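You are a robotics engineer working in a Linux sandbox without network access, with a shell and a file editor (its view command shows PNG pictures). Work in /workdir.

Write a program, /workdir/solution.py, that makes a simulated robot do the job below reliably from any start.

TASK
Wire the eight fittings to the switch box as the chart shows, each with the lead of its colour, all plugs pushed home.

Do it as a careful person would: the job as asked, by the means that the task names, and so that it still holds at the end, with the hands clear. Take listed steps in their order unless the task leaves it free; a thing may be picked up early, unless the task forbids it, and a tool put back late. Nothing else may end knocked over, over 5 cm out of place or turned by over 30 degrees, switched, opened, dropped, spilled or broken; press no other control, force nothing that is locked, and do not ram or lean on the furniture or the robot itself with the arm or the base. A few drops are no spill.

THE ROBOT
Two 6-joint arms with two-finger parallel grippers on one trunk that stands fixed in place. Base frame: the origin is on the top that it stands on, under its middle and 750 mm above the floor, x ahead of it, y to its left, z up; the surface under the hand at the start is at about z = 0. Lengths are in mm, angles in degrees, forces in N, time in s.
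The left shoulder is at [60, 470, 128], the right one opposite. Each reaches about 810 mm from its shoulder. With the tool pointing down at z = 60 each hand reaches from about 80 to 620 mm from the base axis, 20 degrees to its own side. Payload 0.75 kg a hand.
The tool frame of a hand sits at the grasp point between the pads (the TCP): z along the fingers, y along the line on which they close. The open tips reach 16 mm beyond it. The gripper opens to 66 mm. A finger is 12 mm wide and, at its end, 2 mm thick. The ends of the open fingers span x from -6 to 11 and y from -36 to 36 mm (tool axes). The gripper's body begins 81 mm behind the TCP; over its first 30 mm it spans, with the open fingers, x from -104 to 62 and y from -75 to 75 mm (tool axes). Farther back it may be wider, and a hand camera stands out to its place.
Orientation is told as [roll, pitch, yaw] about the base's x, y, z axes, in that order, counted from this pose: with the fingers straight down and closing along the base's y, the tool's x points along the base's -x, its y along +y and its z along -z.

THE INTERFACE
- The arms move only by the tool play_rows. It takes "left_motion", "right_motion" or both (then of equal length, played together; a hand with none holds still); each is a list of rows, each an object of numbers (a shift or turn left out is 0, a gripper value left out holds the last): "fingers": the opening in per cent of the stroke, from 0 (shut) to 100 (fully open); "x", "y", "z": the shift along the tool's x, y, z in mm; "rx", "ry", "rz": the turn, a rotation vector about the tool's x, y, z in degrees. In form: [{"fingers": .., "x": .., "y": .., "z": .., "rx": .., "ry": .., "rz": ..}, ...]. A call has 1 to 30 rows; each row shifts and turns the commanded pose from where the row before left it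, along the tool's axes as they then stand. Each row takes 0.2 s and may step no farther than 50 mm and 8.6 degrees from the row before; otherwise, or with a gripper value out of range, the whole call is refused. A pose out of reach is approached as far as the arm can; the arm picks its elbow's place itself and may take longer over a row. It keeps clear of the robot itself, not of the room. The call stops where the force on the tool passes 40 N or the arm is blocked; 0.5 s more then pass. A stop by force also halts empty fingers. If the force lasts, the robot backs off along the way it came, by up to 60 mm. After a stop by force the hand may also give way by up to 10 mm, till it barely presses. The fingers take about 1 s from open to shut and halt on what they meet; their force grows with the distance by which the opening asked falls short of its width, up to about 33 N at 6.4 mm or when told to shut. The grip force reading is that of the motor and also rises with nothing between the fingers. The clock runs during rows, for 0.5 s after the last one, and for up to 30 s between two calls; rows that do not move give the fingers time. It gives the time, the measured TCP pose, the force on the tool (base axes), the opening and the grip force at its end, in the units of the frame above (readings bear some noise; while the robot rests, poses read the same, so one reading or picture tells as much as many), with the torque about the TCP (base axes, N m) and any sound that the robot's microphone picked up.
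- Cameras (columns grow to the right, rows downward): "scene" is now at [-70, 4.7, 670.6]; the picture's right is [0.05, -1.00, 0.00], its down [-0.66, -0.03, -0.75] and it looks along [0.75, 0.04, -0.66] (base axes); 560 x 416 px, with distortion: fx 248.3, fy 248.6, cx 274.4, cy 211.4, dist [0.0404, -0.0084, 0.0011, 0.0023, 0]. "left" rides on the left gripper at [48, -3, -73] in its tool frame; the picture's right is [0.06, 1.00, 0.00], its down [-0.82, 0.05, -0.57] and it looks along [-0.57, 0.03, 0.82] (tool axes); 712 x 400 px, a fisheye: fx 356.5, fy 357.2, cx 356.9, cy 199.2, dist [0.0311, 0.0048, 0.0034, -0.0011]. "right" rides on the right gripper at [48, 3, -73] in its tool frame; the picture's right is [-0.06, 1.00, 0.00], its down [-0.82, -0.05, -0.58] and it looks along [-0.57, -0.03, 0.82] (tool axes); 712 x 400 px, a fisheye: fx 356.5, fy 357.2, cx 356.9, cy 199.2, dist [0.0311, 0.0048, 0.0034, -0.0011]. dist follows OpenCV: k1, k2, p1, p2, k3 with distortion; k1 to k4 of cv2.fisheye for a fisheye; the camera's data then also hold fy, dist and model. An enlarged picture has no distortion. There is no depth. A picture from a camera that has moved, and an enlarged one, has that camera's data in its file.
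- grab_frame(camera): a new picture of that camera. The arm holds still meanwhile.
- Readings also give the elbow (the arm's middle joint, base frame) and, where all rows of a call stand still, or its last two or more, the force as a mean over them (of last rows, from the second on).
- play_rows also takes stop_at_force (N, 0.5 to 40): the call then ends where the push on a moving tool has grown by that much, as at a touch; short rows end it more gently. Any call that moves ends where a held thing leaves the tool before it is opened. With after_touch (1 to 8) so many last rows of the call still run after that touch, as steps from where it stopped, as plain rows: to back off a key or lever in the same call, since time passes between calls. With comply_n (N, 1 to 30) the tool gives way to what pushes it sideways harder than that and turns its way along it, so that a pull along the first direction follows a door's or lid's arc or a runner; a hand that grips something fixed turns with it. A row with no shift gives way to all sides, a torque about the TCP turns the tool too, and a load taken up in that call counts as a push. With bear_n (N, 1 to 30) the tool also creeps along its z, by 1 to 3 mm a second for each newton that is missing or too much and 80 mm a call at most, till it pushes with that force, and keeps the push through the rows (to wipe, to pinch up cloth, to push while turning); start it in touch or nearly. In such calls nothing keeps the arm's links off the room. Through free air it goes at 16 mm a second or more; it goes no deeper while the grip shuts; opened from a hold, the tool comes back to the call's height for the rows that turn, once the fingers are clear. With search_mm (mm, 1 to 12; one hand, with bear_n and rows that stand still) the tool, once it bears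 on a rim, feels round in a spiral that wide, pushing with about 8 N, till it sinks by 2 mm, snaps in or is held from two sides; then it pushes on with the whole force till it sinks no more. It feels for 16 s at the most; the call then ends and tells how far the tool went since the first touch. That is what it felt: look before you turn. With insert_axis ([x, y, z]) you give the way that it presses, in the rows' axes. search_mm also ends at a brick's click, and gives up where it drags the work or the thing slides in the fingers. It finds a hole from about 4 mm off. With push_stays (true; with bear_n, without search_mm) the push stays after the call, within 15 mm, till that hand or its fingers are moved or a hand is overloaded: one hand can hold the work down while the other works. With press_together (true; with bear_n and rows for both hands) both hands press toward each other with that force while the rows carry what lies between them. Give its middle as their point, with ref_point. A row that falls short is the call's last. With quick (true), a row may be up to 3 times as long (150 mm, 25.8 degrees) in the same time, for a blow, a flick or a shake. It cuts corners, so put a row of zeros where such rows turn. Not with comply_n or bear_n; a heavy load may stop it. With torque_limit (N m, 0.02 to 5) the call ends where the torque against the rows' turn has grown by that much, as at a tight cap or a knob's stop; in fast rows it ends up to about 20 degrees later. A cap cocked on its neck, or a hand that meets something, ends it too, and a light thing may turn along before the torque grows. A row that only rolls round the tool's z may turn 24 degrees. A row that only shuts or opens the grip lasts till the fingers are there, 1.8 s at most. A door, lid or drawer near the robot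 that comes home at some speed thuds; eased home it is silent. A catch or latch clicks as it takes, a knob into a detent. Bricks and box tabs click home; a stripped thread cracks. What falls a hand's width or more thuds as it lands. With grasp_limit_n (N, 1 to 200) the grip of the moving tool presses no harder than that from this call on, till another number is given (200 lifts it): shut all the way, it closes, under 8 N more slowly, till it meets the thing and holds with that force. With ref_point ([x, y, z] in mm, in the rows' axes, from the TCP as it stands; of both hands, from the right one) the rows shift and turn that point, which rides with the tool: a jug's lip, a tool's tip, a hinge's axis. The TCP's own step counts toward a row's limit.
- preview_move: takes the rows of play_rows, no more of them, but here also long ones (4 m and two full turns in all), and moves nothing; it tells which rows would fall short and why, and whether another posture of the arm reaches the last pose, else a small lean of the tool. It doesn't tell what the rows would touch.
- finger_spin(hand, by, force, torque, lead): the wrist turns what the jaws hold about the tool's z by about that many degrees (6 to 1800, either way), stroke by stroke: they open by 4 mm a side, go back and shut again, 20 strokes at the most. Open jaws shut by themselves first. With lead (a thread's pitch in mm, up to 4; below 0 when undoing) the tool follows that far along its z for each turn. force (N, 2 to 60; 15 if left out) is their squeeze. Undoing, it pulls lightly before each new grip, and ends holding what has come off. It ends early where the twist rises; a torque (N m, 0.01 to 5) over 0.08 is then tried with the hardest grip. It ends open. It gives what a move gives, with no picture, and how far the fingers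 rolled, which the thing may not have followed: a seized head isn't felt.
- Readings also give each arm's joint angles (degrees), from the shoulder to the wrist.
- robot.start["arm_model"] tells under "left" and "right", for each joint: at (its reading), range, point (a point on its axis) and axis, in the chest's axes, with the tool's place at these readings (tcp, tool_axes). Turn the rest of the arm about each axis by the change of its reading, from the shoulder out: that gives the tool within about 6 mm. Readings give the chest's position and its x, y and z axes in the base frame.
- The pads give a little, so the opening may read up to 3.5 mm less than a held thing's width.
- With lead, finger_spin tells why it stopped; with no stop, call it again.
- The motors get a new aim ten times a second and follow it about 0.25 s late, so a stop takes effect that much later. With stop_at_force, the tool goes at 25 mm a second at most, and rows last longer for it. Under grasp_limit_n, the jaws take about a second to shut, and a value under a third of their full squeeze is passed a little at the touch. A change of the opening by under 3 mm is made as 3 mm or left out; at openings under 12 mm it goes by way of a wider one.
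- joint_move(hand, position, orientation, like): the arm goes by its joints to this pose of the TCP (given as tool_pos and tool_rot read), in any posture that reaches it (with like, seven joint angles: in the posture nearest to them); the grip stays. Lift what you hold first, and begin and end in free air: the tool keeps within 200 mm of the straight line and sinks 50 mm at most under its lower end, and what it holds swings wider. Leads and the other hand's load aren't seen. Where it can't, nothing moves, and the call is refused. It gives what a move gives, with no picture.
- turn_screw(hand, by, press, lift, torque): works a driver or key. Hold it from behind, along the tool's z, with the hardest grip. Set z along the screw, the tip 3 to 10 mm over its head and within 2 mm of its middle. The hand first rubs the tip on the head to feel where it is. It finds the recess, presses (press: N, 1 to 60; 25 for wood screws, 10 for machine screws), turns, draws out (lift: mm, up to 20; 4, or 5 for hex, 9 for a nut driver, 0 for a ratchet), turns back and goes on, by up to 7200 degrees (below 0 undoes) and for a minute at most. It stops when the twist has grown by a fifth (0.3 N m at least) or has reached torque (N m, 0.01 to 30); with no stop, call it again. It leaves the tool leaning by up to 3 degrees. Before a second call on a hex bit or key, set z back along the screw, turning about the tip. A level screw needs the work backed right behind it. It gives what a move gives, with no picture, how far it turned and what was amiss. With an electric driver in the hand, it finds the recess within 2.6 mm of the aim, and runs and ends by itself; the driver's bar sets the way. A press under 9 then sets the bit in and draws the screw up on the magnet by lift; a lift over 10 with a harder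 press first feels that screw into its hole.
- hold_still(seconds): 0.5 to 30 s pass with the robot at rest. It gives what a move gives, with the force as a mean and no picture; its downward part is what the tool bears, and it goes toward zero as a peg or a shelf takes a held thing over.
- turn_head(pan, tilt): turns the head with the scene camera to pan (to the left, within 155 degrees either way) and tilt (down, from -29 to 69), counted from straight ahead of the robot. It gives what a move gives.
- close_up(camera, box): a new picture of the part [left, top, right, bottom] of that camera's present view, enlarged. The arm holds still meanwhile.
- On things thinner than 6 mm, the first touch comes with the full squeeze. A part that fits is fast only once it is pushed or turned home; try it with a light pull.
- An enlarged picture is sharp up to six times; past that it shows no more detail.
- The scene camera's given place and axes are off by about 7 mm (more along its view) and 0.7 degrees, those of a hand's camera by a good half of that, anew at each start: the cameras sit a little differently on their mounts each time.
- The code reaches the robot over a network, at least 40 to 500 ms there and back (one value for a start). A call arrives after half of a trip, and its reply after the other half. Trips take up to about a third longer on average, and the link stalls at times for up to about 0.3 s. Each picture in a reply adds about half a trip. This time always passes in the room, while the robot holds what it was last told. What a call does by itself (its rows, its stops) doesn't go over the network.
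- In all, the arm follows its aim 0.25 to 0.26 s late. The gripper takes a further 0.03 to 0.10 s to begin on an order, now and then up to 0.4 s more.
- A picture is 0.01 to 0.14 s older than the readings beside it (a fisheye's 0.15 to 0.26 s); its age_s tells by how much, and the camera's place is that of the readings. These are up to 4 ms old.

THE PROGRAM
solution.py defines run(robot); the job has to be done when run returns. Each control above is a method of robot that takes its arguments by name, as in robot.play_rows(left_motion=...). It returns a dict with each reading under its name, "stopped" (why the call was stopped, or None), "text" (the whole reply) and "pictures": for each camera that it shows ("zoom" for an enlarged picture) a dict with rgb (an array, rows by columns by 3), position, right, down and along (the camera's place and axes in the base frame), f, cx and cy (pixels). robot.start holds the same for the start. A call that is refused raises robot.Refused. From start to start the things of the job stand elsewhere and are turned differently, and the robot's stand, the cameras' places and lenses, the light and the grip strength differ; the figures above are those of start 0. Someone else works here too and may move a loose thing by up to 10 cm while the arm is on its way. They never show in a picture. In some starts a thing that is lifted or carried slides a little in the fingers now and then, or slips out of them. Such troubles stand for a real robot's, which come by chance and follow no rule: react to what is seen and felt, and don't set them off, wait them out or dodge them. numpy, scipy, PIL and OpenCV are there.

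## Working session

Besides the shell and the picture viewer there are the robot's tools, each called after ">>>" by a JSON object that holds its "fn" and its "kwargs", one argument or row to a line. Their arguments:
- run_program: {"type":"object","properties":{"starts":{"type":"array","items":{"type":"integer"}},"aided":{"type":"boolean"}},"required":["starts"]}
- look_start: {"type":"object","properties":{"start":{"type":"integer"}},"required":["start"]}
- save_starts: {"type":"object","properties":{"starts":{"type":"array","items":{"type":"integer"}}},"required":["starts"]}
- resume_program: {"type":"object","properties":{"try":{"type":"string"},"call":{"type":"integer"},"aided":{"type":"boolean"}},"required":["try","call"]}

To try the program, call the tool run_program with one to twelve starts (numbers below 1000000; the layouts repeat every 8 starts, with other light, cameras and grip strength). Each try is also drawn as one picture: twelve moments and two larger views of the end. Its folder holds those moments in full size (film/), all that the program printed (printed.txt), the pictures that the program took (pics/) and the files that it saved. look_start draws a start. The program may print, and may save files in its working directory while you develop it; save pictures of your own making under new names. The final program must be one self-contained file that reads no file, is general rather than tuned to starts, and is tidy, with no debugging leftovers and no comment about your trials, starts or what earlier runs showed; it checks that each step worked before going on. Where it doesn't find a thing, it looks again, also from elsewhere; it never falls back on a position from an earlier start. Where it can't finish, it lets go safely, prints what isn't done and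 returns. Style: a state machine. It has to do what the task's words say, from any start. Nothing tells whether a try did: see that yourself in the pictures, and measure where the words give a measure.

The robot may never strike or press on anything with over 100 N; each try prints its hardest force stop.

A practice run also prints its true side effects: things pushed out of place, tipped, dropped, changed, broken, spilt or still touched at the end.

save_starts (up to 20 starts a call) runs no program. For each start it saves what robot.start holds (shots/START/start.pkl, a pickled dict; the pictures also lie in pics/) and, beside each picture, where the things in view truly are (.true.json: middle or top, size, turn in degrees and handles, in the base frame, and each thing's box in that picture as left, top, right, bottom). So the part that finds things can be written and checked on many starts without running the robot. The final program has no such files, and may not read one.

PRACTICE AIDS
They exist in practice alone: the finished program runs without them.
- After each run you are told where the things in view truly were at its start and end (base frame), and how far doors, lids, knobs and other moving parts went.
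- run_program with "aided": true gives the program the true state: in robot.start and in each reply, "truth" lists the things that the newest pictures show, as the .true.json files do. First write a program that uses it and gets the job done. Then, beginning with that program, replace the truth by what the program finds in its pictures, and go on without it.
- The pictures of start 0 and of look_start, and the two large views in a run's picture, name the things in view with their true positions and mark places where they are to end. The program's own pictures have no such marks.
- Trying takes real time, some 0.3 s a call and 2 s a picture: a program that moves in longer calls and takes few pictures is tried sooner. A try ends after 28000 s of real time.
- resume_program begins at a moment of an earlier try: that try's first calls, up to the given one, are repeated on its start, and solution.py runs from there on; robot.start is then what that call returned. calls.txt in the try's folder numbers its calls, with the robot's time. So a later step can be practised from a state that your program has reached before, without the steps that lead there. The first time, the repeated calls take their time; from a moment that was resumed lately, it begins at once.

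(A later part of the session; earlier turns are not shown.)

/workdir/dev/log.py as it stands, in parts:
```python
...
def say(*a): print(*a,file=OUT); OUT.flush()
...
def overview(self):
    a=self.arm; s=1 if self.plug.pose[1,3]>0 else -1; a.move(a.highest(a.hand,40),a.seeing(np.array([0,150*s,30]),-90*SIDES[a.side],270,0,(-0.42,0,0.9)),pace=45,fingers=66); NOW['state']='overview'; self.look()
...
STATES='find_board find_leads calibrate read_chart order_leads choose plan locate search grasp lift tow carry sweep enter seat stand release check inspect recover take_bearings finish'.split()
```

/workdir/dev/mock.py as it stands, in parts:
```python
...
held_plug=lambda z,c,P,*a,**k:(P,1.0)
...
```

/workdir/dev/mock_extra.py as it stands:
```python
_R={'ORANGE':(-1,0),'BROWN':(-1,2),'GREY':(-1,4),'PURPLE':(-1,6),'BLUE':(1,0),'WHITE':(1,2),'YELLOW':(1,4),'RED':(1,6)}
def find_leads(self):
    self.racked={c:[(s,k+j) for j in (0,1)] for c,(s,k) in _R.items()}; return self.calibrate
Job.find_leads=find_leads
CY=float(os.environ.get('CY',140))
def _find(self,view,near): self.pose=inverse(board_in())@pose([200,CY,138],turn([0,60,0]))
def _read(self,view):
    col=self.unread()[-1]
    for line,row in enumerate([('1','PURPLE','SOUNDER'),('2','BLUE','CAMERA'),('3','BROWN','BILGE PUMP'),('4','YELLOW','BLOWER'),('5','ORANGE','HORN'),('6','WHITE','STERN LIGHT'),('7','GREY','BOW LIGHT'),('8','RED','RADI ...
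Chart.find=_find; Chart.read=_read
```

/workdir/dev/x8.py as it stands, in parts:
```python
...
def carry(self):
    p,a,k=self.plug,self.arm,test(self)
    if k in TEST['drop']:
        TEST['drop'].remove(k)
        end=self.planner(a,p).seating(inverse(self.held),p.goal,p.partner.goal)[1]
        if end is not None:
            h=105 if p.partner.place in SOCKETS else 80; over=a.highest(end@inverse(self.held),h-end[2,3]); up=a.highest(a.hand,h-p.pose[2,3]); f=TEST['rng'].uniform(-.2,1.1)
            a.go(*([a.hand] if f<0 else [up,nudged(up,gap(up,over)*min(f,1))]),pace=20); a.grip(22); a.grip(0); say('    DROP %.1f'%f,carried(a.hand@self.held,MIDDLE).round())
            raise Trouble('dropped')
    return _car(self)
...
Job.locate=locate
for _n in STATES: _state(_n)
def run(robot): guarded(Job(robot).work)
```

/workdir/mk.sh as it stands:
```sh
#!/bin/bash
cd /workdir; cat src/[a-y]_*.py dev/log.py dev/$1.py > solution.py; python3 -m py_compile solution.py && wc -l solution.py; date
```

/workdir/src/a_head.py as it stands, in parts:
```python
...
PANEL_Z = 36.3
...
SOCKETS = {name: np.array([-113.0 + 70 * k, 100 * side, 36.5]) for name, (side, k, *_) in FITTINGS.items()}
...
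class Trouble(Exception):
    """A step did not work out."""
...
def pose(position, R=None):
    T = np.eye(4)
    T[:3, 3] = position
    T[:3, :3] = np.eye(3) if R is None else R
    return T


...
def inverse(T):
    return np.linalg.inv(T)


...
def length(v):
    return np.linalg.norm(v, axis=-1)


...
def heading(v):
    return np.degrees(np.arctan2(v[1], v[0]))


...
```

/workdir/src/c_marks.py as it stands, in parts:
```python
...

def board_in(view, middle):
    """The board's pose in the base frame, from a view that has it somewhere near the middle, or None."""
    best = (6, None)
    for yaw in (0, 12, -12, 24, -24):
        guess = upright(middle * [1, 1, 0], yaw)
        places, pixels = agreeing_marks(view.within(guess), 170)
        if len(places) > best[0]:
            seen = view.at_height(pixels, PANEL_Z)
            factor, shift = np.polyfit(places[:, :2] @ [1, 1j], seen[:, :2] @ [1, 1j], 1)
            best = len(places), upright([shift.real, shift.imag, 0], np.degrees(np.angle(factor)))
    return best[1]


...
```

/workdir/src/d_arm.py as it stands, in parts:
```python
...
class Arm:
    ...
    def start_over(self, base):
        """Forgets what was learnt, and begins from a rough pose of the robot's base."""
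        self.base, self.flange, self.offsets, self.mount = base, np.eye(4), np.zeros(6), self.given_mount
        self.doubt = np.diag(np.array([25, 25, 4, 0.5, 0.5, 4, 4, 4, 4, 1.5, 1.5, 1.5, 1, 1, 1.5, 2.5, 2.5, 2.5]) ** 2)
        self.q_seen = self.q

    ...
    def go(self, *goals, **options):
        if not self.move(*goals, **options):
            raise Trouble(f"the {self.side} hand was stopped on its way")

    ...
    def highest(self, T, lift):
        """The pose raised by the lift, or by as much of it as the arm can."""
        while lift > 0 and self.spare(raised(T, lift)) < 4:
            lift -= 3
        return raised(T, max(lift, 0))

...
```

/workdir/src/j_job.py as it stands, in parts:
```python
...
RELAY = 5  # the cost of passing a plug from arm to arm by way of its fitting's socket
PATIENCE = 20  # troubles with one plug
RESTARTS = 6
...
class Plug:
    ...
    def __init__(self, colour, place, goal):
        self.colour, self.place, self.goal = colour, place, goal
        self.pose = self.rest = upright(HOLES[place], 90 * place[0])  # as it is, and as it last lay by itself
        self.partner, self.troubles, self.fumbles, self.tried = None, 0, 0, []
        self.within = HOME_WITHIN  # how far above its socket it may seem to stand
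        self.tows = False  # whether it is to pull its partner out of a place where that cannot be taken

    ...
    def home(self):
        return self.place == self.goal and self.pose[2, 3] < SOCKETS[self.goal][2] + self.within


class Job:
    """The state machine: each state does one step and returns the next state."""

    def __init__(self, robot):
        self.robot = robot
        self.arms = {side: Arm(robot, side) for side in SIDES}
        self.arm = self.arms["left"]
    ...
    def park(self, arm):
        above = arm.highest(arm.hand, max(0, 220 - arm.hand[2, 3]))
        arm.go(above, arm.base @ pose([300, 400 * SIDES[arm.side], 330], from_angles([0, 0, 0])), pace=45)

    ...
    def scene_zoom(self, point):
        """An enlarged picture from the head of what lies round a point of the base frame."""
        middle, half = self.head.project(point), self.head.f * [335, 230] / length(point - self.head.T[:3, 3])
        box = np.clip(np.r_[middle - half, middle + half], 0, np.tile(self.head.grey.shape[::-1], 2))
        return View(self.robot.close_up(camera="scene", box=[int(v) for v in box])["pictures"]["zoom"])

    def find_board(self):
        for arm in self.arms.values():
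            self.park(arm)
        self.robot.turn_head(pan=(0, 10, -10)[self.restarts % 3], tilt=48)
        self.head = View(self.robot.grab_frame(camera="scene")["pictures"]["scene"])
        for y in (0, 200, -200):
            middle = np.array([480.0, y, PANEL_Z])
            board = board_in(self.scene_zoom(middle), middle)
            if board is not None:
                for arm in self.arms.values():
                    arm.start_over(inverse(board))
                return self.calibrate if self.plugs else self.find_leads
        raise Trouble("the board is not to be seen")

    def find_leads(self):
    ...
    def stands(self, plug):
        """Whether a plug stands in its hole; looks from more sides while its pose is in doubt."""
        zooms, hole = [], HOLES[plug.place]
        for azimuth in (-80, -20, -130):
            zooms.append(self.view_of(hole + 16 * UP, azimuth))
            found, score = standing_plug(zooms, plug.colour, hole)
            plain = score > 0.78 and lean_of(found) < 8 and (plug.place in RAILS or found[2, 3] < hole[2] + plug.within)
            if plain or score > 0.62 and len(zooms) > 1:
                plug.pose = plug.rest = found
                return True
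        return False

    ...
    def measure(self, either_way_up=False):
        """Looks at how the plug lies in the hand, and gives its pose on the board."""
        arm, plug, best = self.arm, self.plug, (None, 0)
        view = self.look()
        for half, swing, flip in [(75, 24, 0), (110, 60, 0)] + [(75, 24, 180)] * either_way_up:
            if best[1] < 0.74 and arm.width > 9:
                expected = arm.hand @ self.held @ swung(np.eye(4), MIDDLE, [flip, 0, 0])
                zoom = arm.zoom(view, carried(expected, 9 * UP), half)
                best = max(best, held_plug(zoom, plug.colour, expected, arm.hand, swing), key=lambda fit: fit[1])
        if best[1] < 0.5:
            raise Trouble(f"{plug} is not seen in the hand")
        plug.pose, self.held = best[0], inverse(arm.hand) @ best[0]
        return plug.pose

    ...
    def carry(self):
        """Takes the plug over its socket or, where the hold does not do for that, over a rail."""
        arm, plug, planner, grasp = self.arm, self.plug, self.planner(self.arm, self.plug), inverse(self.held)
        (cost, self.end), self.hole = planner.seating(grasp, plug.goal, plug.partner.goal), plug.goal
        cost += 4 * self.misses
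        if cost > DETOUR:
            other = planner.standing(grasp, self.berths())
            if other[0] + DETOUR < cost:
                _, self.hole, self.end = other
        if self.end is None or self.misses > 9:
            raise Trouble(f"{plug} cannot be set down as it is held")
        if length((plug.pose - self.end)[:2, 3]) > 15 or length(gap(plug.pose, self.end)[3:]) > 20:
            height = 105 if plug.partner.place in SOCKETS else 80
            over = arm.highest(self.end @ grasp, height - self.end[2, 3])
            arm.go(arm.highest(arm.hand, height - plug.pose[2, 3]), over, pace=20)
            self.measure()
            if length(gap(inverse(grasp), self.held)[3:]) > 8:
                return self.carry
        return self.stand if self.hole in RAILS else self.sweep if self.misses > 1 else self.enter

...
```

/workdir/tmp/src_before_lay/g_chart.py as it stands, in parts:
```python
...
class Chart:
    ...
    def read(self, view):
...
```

View /workdir/tmp/m.png

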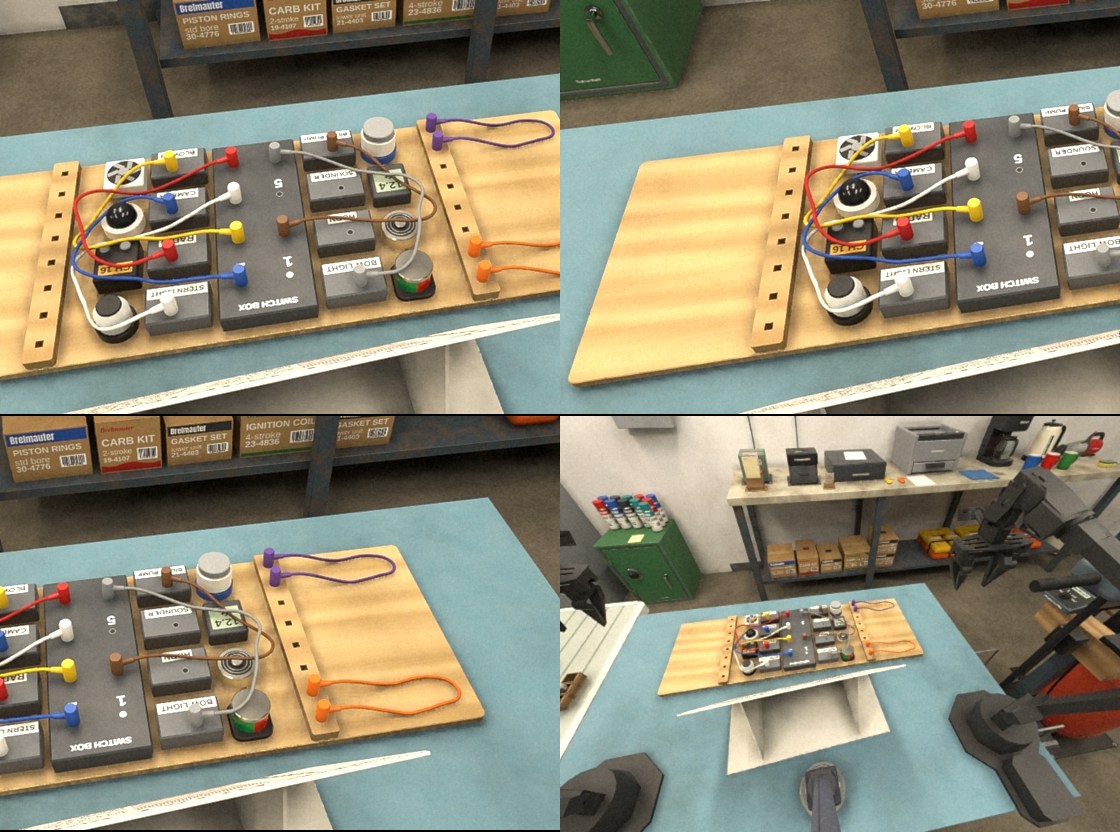

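```bash
cd /workdir; python3 - <<'E'
def sub(p,a,b):
    s=open(p).read(); assert s.count(a)==1,(p,a,s.count(a)); open(p,'w').write(s.replace(a,b))
sub('src/c_marks.py','''def board_in(view, middle):
    """The board's pose in the base frame, from a view that has it somewhere near the middle, or None."""
    best = (6, None)
''','''def board_in(view, middle, least):
    """The board's pose in the base frame, from a view that shows at least so many of its marks near the middle, or None."""
    best = (least - 1, None)
''')
j='src/j_job.py'
sub(j,'''    def find_board(self):
        for arm''','''    def find_board(self):
        """Finds the board roughly. Where wired leads hide its marks, the hands' cameras search round its last place."""
        for arm''')
sub(j,'''            board = board_in(self.scene_zoom(middle), middle)
            if board is not None:
                for arm in self.arms.values():
                    arm.start_over(inverse(board))
                return self.calibrate if self.plugs else self.find_leads
        raise Trouble("the board is not to be seen")
''','''            board = board_in(self.scene_zoom(middle), middle, 5 if self.plugs else 7)
            if board is not None:
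                break
        if board is None and not self.plugs:
            raise Trouble("the board is not to be seen")
        for arm in self.arms.values():
            arm.start_over(arm.base if board is None else inverse(board))
        return self.calibrate if self.plugs else self.find_leads
''')
sub(j,'''                best = max(best, held_plug(zoom, plug.colour, expected, arm.hand, swing), key=lambda fit: fit[1])
''','''                fit = held_plug(zoom, plug.colour, expected, arm.hand, swing)
                best = fit if fit[1] > max(best[1], 0.65 if flip else 0) else best
''')
sub(j,'''        self.tows = False  # whether''','''        self.strayed = False  # whether it has lain loose, so that its cable may have sunk behind a fitting
        self.tows = False  # whether''')
sub(j,'''                    plug.pose = plug.rest = found
                    self.sighted = plug, self.arm
''','''                    plug.pose = plug.rest = found
                    plug.strayed, self.sighted = True, (plug, self.arm)
''')
sub(j,'''            height = 105 if plug.partner.place in SOCKETS else 80
            over = arm.highest(self.end @ grasp, height - self.end[2, 3])
            arm.go(arm.highest(arm.hand, height - plug.pose[2, 3]), over, pace=20)
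''','''            arm.go(*(arm.highest(T @ grasp, plug.carrying_height(T) - T[2, 3]) for T in (plug.pose, self.end)), pace=20)
''')
sub(j,'''        return self.place == self.goal and self.pose[2, 3] < SOCKETS[self.goal][2] + self.within
''','''        return self.place == self.goal and self.pose[2, 3] < SOCKETS[self.goal][2] + self.within

    def carrying_height(self, T):
        """How high to carry it over a pose: clear of the other plugs and, if it has strayed, with its cable lifted too."""
        if self.partner.place not in SOCKETS:
            return 80
        rise = np.sqrt(max(0, SPAN ** 2 - length((T - self.partner.pose)[:2, 3]) ** 2))
        return max(105, PANEL_Z + rise * self.strayed)
''')
sub(j,'''PATIENCE = 20''','''SPAN = 245  # how far apart a lead's plugs can be without a pull on the cable
PATIENCE = 20''')
E
cat > dev/x9.py <<'E'

_rel=Job.release
def release(self):
    r=_rel(self)
    if self.plug.partner.home and self.plug.home: overview(self)
    return r
Job.release=release
TEST={}
def test(self):
    if not TEST:
        s=self.robot.start; rng=np.random.default_rng(int(s['pictures']['scene']['rgb'].sum()))
        TEST.update(rng=rng,drop=[1,int(rng.choice([3,5,7,9,11,13,15]))],lost=[int(rng.integers(12,16))]*int(rng.random()<.5)); say('    TEST',TEST['drop'],TEST['lost'])
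    return self.plugs.index(self.plug)
E
sed -n '/^_car=/,$p' dev/x8.py >> dev/x9.py; grep -n "strayed\|plug.pose" src/j_job.py | head -50; ./mk.sh x6; CY=19 python3 dev/mock.py 4 | tail -3; python3 dev/brief.py tmp | tail -5
```

```text
22:        self.strayed = False  # whether it has lain loose, so that its cable may have sunk behind a fitting
33:        """How high to carry it over a pose: clear of the other plugs and, if it has strayed, with its cable lifted too."""
37:        return max(105, PANEL_Z + rise * self.strayed)
169:        return planner.taking(plug.pose, holds, lambda grasp, bound: planner.seating(grasp, socket, other, bound)[0])
177:        cost, grasp = planner.taking(plug.pose, ALL_HOLDS, lambda grasp, bound: length(carried(grasp, PINCH) - 15 * UP)
211:                plug.pose = plug.rest = found
225:                    plug.pose = plug.rest = found
226:                    plug.strayed, self.sighted = True, (plug, self.arm)
239:        return self.choose if self.lies_near(plug, carried(plug.pose, MIDDLE)) else self.search
243:        plug, last, looked = self.plug, np.r_[self.plug.pose[:2, 3], PANEL_Z], []
272:        plug.pose, self.held = best[0], inverse(arm.hand) @ best[0]
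273:        return plug.pose
282:        hand = plug.pose @ grasp
292:        self.held, self.hole, self.misses, plug.fumbles = inverse(arm.hand) @ plug.pose, plug.place, 0, 0
309:        if plug.place and plug.pose[2, 3] < HOLES[plug.place][2] + 7:
334:        if length((plug.pose - self.end)[:2, 3]) > 15 or length(gap(plug.pose, self.end)[3:]) > 20:
335:            arm.go(*(arm.highest(T @ grasp, plug.carrying_height(T) - T[2, 3]) for T in (plug.pose, self.end)), pace=20)
432:        plug = self.plug = min(self.unchecked, key=lambda plug: length(plug.pose[:3, 3] - self.arm.hand[:3, 3])
433:                               + 1e3 * (plug.pose[1, 3] * SIDES[self.arm.side] < 0))
437:        self.use(self.arms["left" if plug.pose[1, 3] > 0 else "right"])
449:            plug.pose, self.held = arm.hand @ self.held, None
450:            plug.pose[2, 3] = min(plug.pose[2, 3], 30)
1791 solution.py
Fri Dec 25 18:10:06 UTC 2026
start 4
  time 653.2 low {}
476.4 ORANGE (-1, 1)  HORN R #103 1.00 z24 l0 b-90 c0.0 t0 e-118 k0.9 P-0 z41.5 P-0 z36.5 z36.5
507.0 ORANGE (-1, 0)  5 R #110 1.00 z24 l0 b-15 c1.7 t-25 e-113 k0.8 P-0 z41.5 P-0 z36.5 z36.5
544.4 PURPLE (-1, 6)  SOUNDER R #118 1.00 z24 l0 b-90 c0.7 t-10 e-70 k0.8 P-0 z41.5 P-0 z36.5 z36.5
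575.0 PURPLE (-1, 7)  1 R #125 1.00 z24 l0 b-165 c0.3 t-10 e-88 k0.9 P-0 z41.5 P-0 z36.5 z36.5
inspect 36.5 36.5 36.5 36.5 36.5 36.5 36.5 36.5 36.5 36.5 36.5 36.5 36.5 36.5 36.5 36.5 end 648.8
```

```bash
cd /workdir; python3 - <<'E'
s=open('dev/x9.py').read()
a=s.index("        TEST.update("); b=s.index("    return self.plugs.index")
s=s[:a]+'''        board=inverse(self.arm.base); full=bool(board[1,3]>80 or abs(board[1,3]-31)<6 and abs(heading(board[:3,0])-1.1)<.8)
        left=abs(board[1,3]-49)<8 or rng.random()<.4
        drop=[1,9] if full else [1,3] if left else [9,11]
        if not full:
            for k,p in enumerate(self.plugs):
                if k not in (drop[0]-1,drop[0],drop[1]-1,drop[1]): p.troubles=99
        TEST.update(rng=rng,drop=drop,lost=[int(rng.integers(12,16))]*full); say('    TEST',TEST['drop'],TEST['lost'])
'''+s[b:]
s=s.replace("f=TEST['rng'].uniform(-.2,1.1)","f=TEST['rng'].uniform(.2,1.1)")
s=s.replace("for _n in STATES","""_ord2=Job.order_leads
def order_leads(self):
    r=_ord2(self); self.plug=self.plugs[0]; test(self); return r
Job.order_leads=order_leads
def finish(self):
    print('left over:',[str(p) for p in self.plugs if not p.home and p.troubles<99]); self.park(self.arm)
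Job.finish=finish
for _n in STATES""")
open('dev/x9.py','w').write(s)
E
./mk.sh x9; CY=19 timeout 500 python3 dev/mock.py 4 | tail -3; grep -c . tmp/log.txt; grep "TEST\|DROP\|CRASH\|Traceback" tmp/log.txt
```

```text
1830 solution.py
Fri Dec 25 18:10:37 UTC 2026
carry: dropped
left over: []
  time 272.2 low {}
199
    TEST [9, 11] []
    DROP 0.2 [ -47. -184.  117.]
    DROP 0.5 [  71. -136.  117.]
```

>>> {"fn": "run_program", "kwargs": {
  "starts": [207,303,311,310,313,314,316,317]
}}

```text
start 207: the program ran to its end; ended at 774 s after 389 calls; force stops 0; side effects: none; picture: runs/029_start207/film.png
truly, at the start (base frame, mm): grey lead middle [508.0, -281.0, 21.0]; grey plug middle [523.0, -191.0, 31.0], turned -89.0 degrees; grey plug middle [488.0, -192.0, 31.0], turned -89.0 degrees; orange lead middle [368.0, -283.0, 21.0]; orange plug middle [383.0, -194.0, 31.0], turned -89.0 degrees; orange plug middle [348.0, -195.0, 31.0], turned -89.0 degrees; purple lead middle [578.0, -280.0, 21.0]; purple plug middle [593.0, -190.0, 31.0], turned -89.0 degrees; purple plug middle [558.0, -191.0, 31.0], turned -89.0 degrees; brown lead middle [438.0, -282.0, 21.0]; brown plug middle [453.0, -193.0, 31.0], turned -89.0 degrees; brown plug middle [418.0, -193.0, 31.0], turned -89.0 degrees; white lead middle [425.0, 380.0, 21.0]; white plug middle [445.0, 290.0, 31.0], turned 91.0 degrees; white plug middle [410.0, 290.0, 31.0], turned 91.0 degrees; red lead middle [566.0, 382.0, 21.0]
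truly, at the end (base frame, mm): grey lead middle [508.0, -281.0, 21.0]; grey plug middle [523.0, -191.0, 31.0], turned -89.0 degrees; grey plug middle [488.0, -192.0, 31.0], turned -89.0 degrees; orange lead middle [368.0, -283.0, 21.0]; orange plug middle [383.0, -194.0, 31.0], turned -89.0 degrees; orange plug middle [348.0, -195.0, 31.0], turned -89.0 degrees; purple lead middle [578.0, -280.0, 21.0]; purple plug middle [593.0, -190.0, 31.0], turned -89.0 degrees; purple plug middle [558.0, -191.0, 31.0], turned -89.0 degrees; brown lead middle [438.0, -282.0, 21.0]; brown plug middle [453.0, -193.0, 31.0], turned -89.0 degrees; brown plug middle [419.0, -193.0, 31.0], turned -88.0 degrees; white lead middle [417.0, 193.0, 37.0]; white plug middle [494.0, 82.0, 44.0], turned 107.0 degrees; white plug middle [349.0, 153.0, 43.0], turned 112.0 degrees; red lead middle [567.0, 382.0, 21.0]
carry: dropped
grasp: the white plug for 6 cannot be taken as it lies
carry: the left hand was stopped on its way
grasp: the fingers did not close on the white plug for 6
carry: dropped
left over: []

start 303: the program ran to its end; ended at 732 s after 401 calls; force stops 0; side effects: none; picture: runs/029_start303/film.png
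truly, at the start (base frame, mm): grey lead middle [508.0, -281.0, 21.0]; grey plug middle [523.0, -191.0, 31.0], turned -89.0 degrees; grey plug middle [488.0, -192.0, 31.0], turned -89.0 degrees; orange lead middle [368.0, -283.0, 21.0]; orange plug middle [383.0, -194.0, 31.0], turned -89.0 degrees; orange plug middle [348.0, -195.0, 31.0], turned -89.0 degrees; purple lead middle [578.0, -280.0, 21.0]; purple plug middle [593.0, -190.0, 31.0], turned -89.0 degrees; purple plug middle [558.0, -191.0, 31.0], turned -89.0 degrees; brown lead middle [438.0, -282.0, 21.0]; brown plug middle [453.0, -193.0, 31.0], turned -89.0 degrees; brown plug middle [418.0, -193.0, 31.0], turned -89.0 degrees; white lead middle [425.0, 380.0, 21.0]; white plug middle [445.0, 290.0, 31.0], turned 91.0 degrees; white plug middle [410.0, 290.0, 31.0], turned 91.0 degrees; red lead middle [566.0, 382.0, 21.0]
truly, at the end (base frame, mm): grey lead middle [508.0, -281.0, 21.0]; grey plug middle [523.0, -191.0, 31.0], turned -89.0 degrees; grey plug middle [488.0, -192.0, 31.0], turned -89.0 degrees; orange lead middle [368.0, -283.0, 21.0]; orange plug middle [383.0, -194.0, 31.0], turned -89.0 degrees; orange plug middle [348.0, -195.0, 31.0], turned -89.0 degrees; purple lead middle [578.0, -280.0, 21.0]; purple plug middle [593.0, -190.0, 31.0], turned -89.0 degrees; purple plug middle [558.0, -191.0, 31.0], turned -89.0 degrees; brown lead middle [438.0, -282.0, 21.0]; brown plug middle [453.0, -193.0, 31.0], turned -89.0 degrees; brown plug middle [418.0, -193.0, 31.0], turned -89.0 degrees; white lead middle [417.0, 196.0, 41.0]; white plug middle [493.0, 82.0, 44.0], turned 114.0 degrees; white plug middle [349.0, 153.0, 44.0], turned 112.0 degrees; red lead middle [567.0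, 382.0, 20.0]
carry: dropped
grasp: the white plug for 6 cannot be taken as it lies
carry: the left hand was stopped on its way
carry: dropped
left over: []

start 311: the program ran to its end; ended at 627 s after 347 calls; force stops 0; side effects: none; picture: runs/029_start311/film.png
truly, at the start (base frame, mm): grey lead middle [508.0, -281.0, 21.0]; grey plug middle [523.0, -191.0, 31.0], turned -89.0 degrees; grey plug middle [488.0, -192.0, 31.0], turned -89.0 degrees; orange lead middle [368.0, -283.0, 21.0]; orange plug middle [383.0, -194.0, 31.0], turned -89.0 degrees; orange plug middle [348.0, -195.0, 31.0], turned -89.0 degrees; purple lead middle [578.0, -280.0, 21.0]; purple plug middle [593.0, -190.0, 31.0], turned -89.0 degrees; purple plug middle [558.0, -191.0, 31.0], turned -89.0 degrees; brown lead middle [438.0, -282.0, 21.0]; brown plug middle [453.0, -193.0, 31.0], turned -89.0 degrees; brown plug middle [418.0, -193.0, 31.0], turned -89.0 degrees; white lead middle [425.0, 380.0, 21.0]; white plug middle [445.0, 290.0, 31.0], turned 91.0 degrees; white plug middle [410.0, 290.0, 31.0], turned 91.0 degrees; red lead middle [566.0, 382.0, 21.0]
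truly, at the end (base frame, mm): grey lead middle [508.0, -281.0, 21.0]; grey plug middle [523.0, -191.0, 31.0], turned -89.0 degrees; grey plug middle [488.0, -192.0, 31.0], turned -89.0 degrees; orange lead middle [368.0, -283.0, 21.0]; orange plug middle [383.0, -194.0, 31.0], turned -89.0 degrees; orange plug middle [348.0, -195.0, 31.0], turned -89.0 degrees; purple lead middle [578.0, -280.0, 21.0]; purple plug middle [593.0, -190.0, 31.0], turned -89.0 degrees; purple plug middle [558.0, -191.0, 31.0], turned -89.0 degrees; brown lead middle [438.0, -282.0, 21.0]; brown plug middle [454.0, -193.0, 31.0], turned -88.0 degrees; brown plug middle [418.0, -193.0, 31.0], turned -89.0 degrees; white lead middle [417.0, 195.0, 41.0]; white plug middle [494.0, 81.0, 44.0], turned 113.0 degrees; white plug middle [349.0, 153.0, 43.0], turned 110.0 degrees; red lead middle [566.0, 382.0, 20.0]
carry: dropped
carry: the white plug for 6 cannot be set down as it is held
carry: dropped
carry: the left arm cannot reach that far
stand: the yellow plug for 4 is not seen in the hand
left over: []

start 310: the program ran to its end; ended at 698 s after 388 calls; force stops 0; side effects: none; picture: runs/029_start310/film.png
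truly, at the start (base frame, mm): grey lead middle [507.0, -321.0, 21.0]; grey plug middle [523.0, -231.0, 31.0], turned -89.0 degrees; grey plug middle [488.0, -232.0, 31.0], turned -89.0 degrees; orange lead middle [367.0, -323.0, 21.0]; orange plug middle [383.0, -233.0, 31.0], turned -89.0 degrees; orange plug middle [348.0, -234.0, 31.0], turned -89.0 degrees; purple lead middle [577.0, -319.0, 21.0]; purple plug middle [593.0, -230.0, 31.0], turned -89.0 degrees; purple plug middle [558.0, -230.0, 31.0], turned -89.0 degrees; brown lead middle [437.0, -321.0, 21.0]; brown plug middle [453.0, -232.0, 31.0], turned -89.0 degrees; brown plug middle [418.0, -233.0, 31.0], turned -89.0 degrees; white lead middle [425.0, 340.0, 21.0]; white plug middle [444.0, 251.0, 31.0], turned 91.0 degrees; white plug middle [409.0, 250.0, 31.0], turned 91.0 degrees; red lead middle [566.0, 343.0, 21.0]
truly, at the end (base frame, mm): grey lead middle [467.0, -131.0, 45.0]; grey plug middle [556.0, -21.0, 44.0], turned -95.0 degrees; grey plug middle [355.0, -99.0, 43.0], turned -92.0 degrees; orange lead middle [367.0, -323.0, 21.0]; orange plug middle [383.0, -233.0, 31.0], turned -89.0 degrees; orange plug middle [348.0, -234.0, 31.0], turned -89.0 degrees; purple lead middle [577.0, -319.0, 21.0]; purple plug middle [593.0, -230.0, 31.0], turned -89.0 degrees; purple plug middle [558.0, -230.0, 31.0], turned -89.0 degrees; brown lead middle [466.0, -135.0, 42.0]; brown plug middle [562.0, -94.0, 44.0], turned -119.0 degrees; brown plug middle [438.0, -23.0, 43.0], turned -82.0 degrees; white lead middle [425.0, 340.0, 21.0]; white plug middle [444.0, 251.0, 31.0], turned 91.0 degrees; white plug middle [409.0, 250.0, 31.0], turned 91.0 degrees; red lead middle [566.0, 343.0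, 21.0]
carry: dropped
carry: the right arm cannot reach that far
carry: the right arm cannot reach that far
carry: the right arm cannot reach that far
carry: the right arm cannot reach that far
carry: the right arm cannot reach that far
carry: dropped
stand: the grey plug for 7 is not seen in the hand
left over: []

start 313: the program ran to its end; ended at 697 s after 397 calls; force stops 0; side effects: none; picture: runs/029_start313/film.png
truly, at the start (base frame, mm): grey lead middle [495.0, -306.0, 21.0]; grey plug middle [512.0, -217.0, 31.0], turned -90.0 degrees; grey plug middle [478.0, -217.0, 31.0], turned -90.0 degrees; orange lead middle [355.0, -306.0, 21.0]; orange plug middle [372.0, -217.0, 31.0], turned -90.0 degrees; orange plug middle [338.0, -217.0, 31.0], turned -90.0 degrees; purple lead middle [565.0, -306.0, 21.0]; purple plug middle [582.0, -217.0, 31.0], turned -90.0 degrees; purple plug middle [548.0, -217.0, 31.0], turned -90.0 degrees; brown lead middle [425.0, -306.0, 21.0]; brown plug middle [442.0, -217.0, 31.0], turned -90.0 degrees; brown plug middle [408.0, -217.0, 31.0], turned -90.0 degrees; white lead middle [425.0, 356.0, 21.0]; white plug middle [443.0, 267.0, 31.0], turned 90.0 degrees; white plug middle [407.0, 267.0, 31.0], turned 90.0 degrees; red lead middle [565.0, 356.0, 21.0]
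truly, at the end (base frame, mm): grey lead middle [458.0, -117.0, 46.0]; grey plug middle [550.0, -7.0, 44.0], turned -95.0 degrees; grey plug middle [346.0, -81.0, 43.0], turned -95.0 degrees; orange lead middle [355.0, -306.0, 21.0]; orange plug middle [372.0, -217.0, 31.0], turned -90.0 degrees; orange plug middle [337.0, -216.0, 31.0], turned -89.0 degrees; purple lead middle [565.0, -306.0, 21.0]; purple plug middle [582.0, -217.0, 31.0], turned -90.0 degrees; purple plug middle [547.0, -217.0, 31.0], turned -91.0 degrees; brown lead middle [467.0, -125.0, 41.0]; brown plug middle [554.0, -81.0, 43.0], turned -117.0 degrees; brown plug middle [428.0, -7.0, 43.0], turned -104.0 degrees; white lead middle [425.0, 356.0, 21.0]; white plug middle [443.0, 267.0, 31.0], turned 90.0 degrees; white plug middle [407.0, 267.0, 31.0], turned 90.0 degrees; red lead middle [565.0, 356.0, 21.0]
carry: dropped
grasp: the brown plug for 3 cannot be taken as it lies
carry: dropped
grasp: the grey plug for 7 cannot be taken as it lies
left over: []

start 314: the program ran to its end; ended at 1076 s after 579 calls; force stops 0; side effects: none; picture: runs/029_start314/film.png
truly, at the start (base frame, mm): grey lead middle [516.0, -280.0, 21.0]; grey plug middle [529.0, -190.0, 31.0], turned -87.0 degrees; grey plug middle [494.0, -192.0, 31.0], turned -87.0 degrees; orange lead middle [376.0, -286.0, 21.0]; orange plug middle [389.0, -196.0, 31.0], turned -87.0 degrees; orange plug middle [354.0, -198.0, 31.0], turned -87.0 degrees; purple lead middle [586.0, -277.0, 21.0]; purple plug middle [599.0, -187.0, 31.0], turned -87.0 degrees; purple plug middle [564.0, -188.0, 31.0], turned -87.0 degrees; brown lead middle [446.0, -283.0, 21.0]; brown plug middle [459.0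, -193.0, 31.0], turned -87.0 degrees; brown plug middle [424.0, -195.0, 31.0], turned -87.0 degrees; white lead middle [415.0, 378.0, 21.0]; white plug middle [437.0, 289.0, 31.0], turned 93.0 degrees; white plug middle [402.0, 288.0, 31.0], turned 93.0 degrees; red lead middle [555.0, 385.0, 21.0]
truly, at the end (base frame, mm): grey lead middle [516.0, -280.0, 21.0]; grey plug middle [529.0, -190.0, 31.0], turned -87.0 degrees; grey plug middle [494.0, -192.0, 31.0], turned -87.0 degrees; orange lead middle [376.0, -286.0, 21.0]; orange plug middle [389.0, -196.0, 31.0], turned -87.0 degrees; orange plug middle [354.0, -198.0, 31.0], turned -87.0 degrees; purple lead middle [586.0, -277.0, 21.0]; purple plug middle [599.0, -187.0, 31.0], turned -87.0 degrees; purple plug middle [564.0, -188.0, 31.0], turned -88.0 degrees; brown lead middle [446.0, -283.0, 21.0]; brown plug middle [459.0, -193.0, 31.0], turned -87.0 degrees; brown plug middle [424.0, -195.0, 31.0], turned -87.0 degrees; white lead middle [416.0, 193.0, 42.0]; white plug middle [492.0, 82.0, 43.0], turned 114.0 degrees; white plug middle [346.0, 149.0, 44.0], turned 113.0 degrees; red lead middle [556.0, 384.0, 21.0]
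carry: dropped
grasp: the white plug for 6 cannot be taken as it lies
carry: the left hand was stopped on its way
recover: the left arm cannot reach that far
grasp: the white plug for 6 cannot be taken as it lies
carry: the left arm cannot reach that far
carry: dropped
carry: the left arm cannot reach that far
carry: the left arm cannot reach that far
carry: the left arm cannot reach that far
left over: []

start 316: the program ran to its end; ended at 1464 s after 947 calls; force stops 0; side effects: none; picture: runs/029_start316/film.png
truly, at the start (base frame, mm): grey lead middle [495.0, -306.0, 21.0]; grey plug middle [512.0, -217.0, 31.0], turned -90.0 degrees; grey plug middle [478.0, -217.0, 31.0], turned -90.0 degrees; orange lead middle [355.0, -306.0, 21.0]; orange plug middle [372.0, -217.0, 31.0], turned -90.0 degrees; orange plug middle [338.0, -217.0, 31.0], turned -90.0 degrees; purple lead middle [565.0, -306.0, 21.0]; purple plug middle [582.0, -217.0, 31.0], turned -90.0 degrees; purple plug middle [548.0, -217.0, 31.0], turned -90.0 degrees; brown lead middle [425.0, -306.0, 21.0]; brown plug middle [442.0, -217.0, 31.0], turned -90.0 degrees; brown plug middle [408.0, -217.0, 31.0], turned -90.0 degrees; white lead middle [425.0, 356.0, 21.0]; white plug middle [443.0, 267.0, 31.0], turned 90.0 degrees; white plug middle [407.0, 267.0, 31.0], turned 90.0 degrees; red lead middle [565.0, 356.0, 21.0]
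truly, at the end (base frame, mm): grey lead middle [455.0, -117.0, 45.0]; grey plug middle [549.0, -7.0, 44.0], turned -98.0 degrees; grey plug middle [346.0, -81.0, 43.0], turned -94.0 degrees; orange lead middle [465.0, -109.0, 43.0]; orange plug middle [414.0, -81.0, 43.0], turned -118.0 degrees; orange plug middle [487.0, -7.0, 43.0], turned -113.0 degrees; purple lead middle [410.0, -112.0, 47.0]; purple plug middle [370.0, -8.0, 43.0], turned -88.0 degrees; purple plug middle [488.0, -81.0, 44.0], turned -83.0 degrees; brown lead middle [456.0, -118.0, 40.0]; brown plug middle [554.0, -81.0, 44.0], turned -118.0 degrees; brown plug middle [431.0, -7.0, 44.0], turned -81.0 degrees; white lead middle [412.0, 171.0, 39.0]; white plug middle [488.0, 57.0, 44.0], turned 111.0 degrees; white plug middle [345.0, 131.0, 43.0], turned 108.0 degrees; red lead middle [484.0, 174.0, 47.0]
carry: dropped
lift: the white plug for 6 is not seen in the hand
carry: dropped
carry: the right arm cannot reach that far
take_bearings: the board is not where it was
left over: []

start 317: the program ran to its end; ended at 1909 s after 1066 calls; force stops 0; side effects: none; picture: runs/029_start317/film.png
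truly, at the start (base frame, mm): grey lead middle [495.0, -306.0, 21.0]; grey plug middle [512.0, -217.0, 31.0], turned -90.0 degrees; grey plug middle [478.0, -217.0, 31.0], turned -90.0 degrees; orange lead middle [355.0, -306.0, 21.0]; orange plug middle [372.0, -217.0, 31.0], turned -90.0 degrees; orange plug middle [338.0, -217.0, 31.0], turned -90.0 degrees; purple lead middle [565.0, -306.0, 21.0]; purple plug middle [582.0, -217.0, 31.0], turned -90.0 degrees; purple plug middle [548.0, -217.0, 31.0], turned -90.0 degrees; brown lead middle [425.0, -306.0, 21.0]; brown plug middle [442.0, -217.0, 31.0], turned -90.0 degrees; brown plug middle [408.0, -217.0, 31.0], turned -90.0 degrees; white lead middle [425.0, 356.0, 21.0]; white plug middle [443.0, 267.0, 31.0], turned 90.0 degrees; white plug middle [407.0, 267.0, 31.0], turned 90.0 degrees; red lead middle [565.0, 356.0, 21.0]
truly, at the end (base frame, mm): grey lead middle [455.0, -117.0, 45.0]; grey plug middle [549.0, -7.0, 43.0], turned -96.0 degrees; grey plug middle [346.0, -81.0, 43.0], turned -94.0 degrees; orange lead middle [465.0, -109.0, 43.0]; orange plug middle [414.0, -81.0, 43.0], turned -117.0 degrees; orange plug middle [487.0, -7.0, 43.0], turned -112.0 degrees; purple lead middle [417.0, -112.0, 50.0]; purple plug middle [370.0, -7.0, 43.0], turned -88.0 degrees; purple plug middle [489.0, -81.0, 44.0], turned -70.0 degrees; brown lead middle [458.0, -119.0, 40.0]; brown plug middle [554.0, -80.0, 43.0], turned -120.0 degrees; brown plug middle [431.0, -7.0, 44.0], turned -82.0 degrees; white lead middle [412.0, 172.0, 39.0]; white plug middle [487.0, 57.0, 43.0], turned 112.0 degrees; white plug middle [345.0, 131.0, 43.0], turned 111.0 degrees; red lead middle [484.0, 173.0, 47.0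]
carry: dropped
grasp: the white plug for 6 cannot be taken as it lies
carry: dropped
grasp: the fingers do not get to the brown plug for 3
carry: the right arm cannot reach that far
carry: the right arm cannot reach that far
take_bearings: the board is not where it was
left over: []
```

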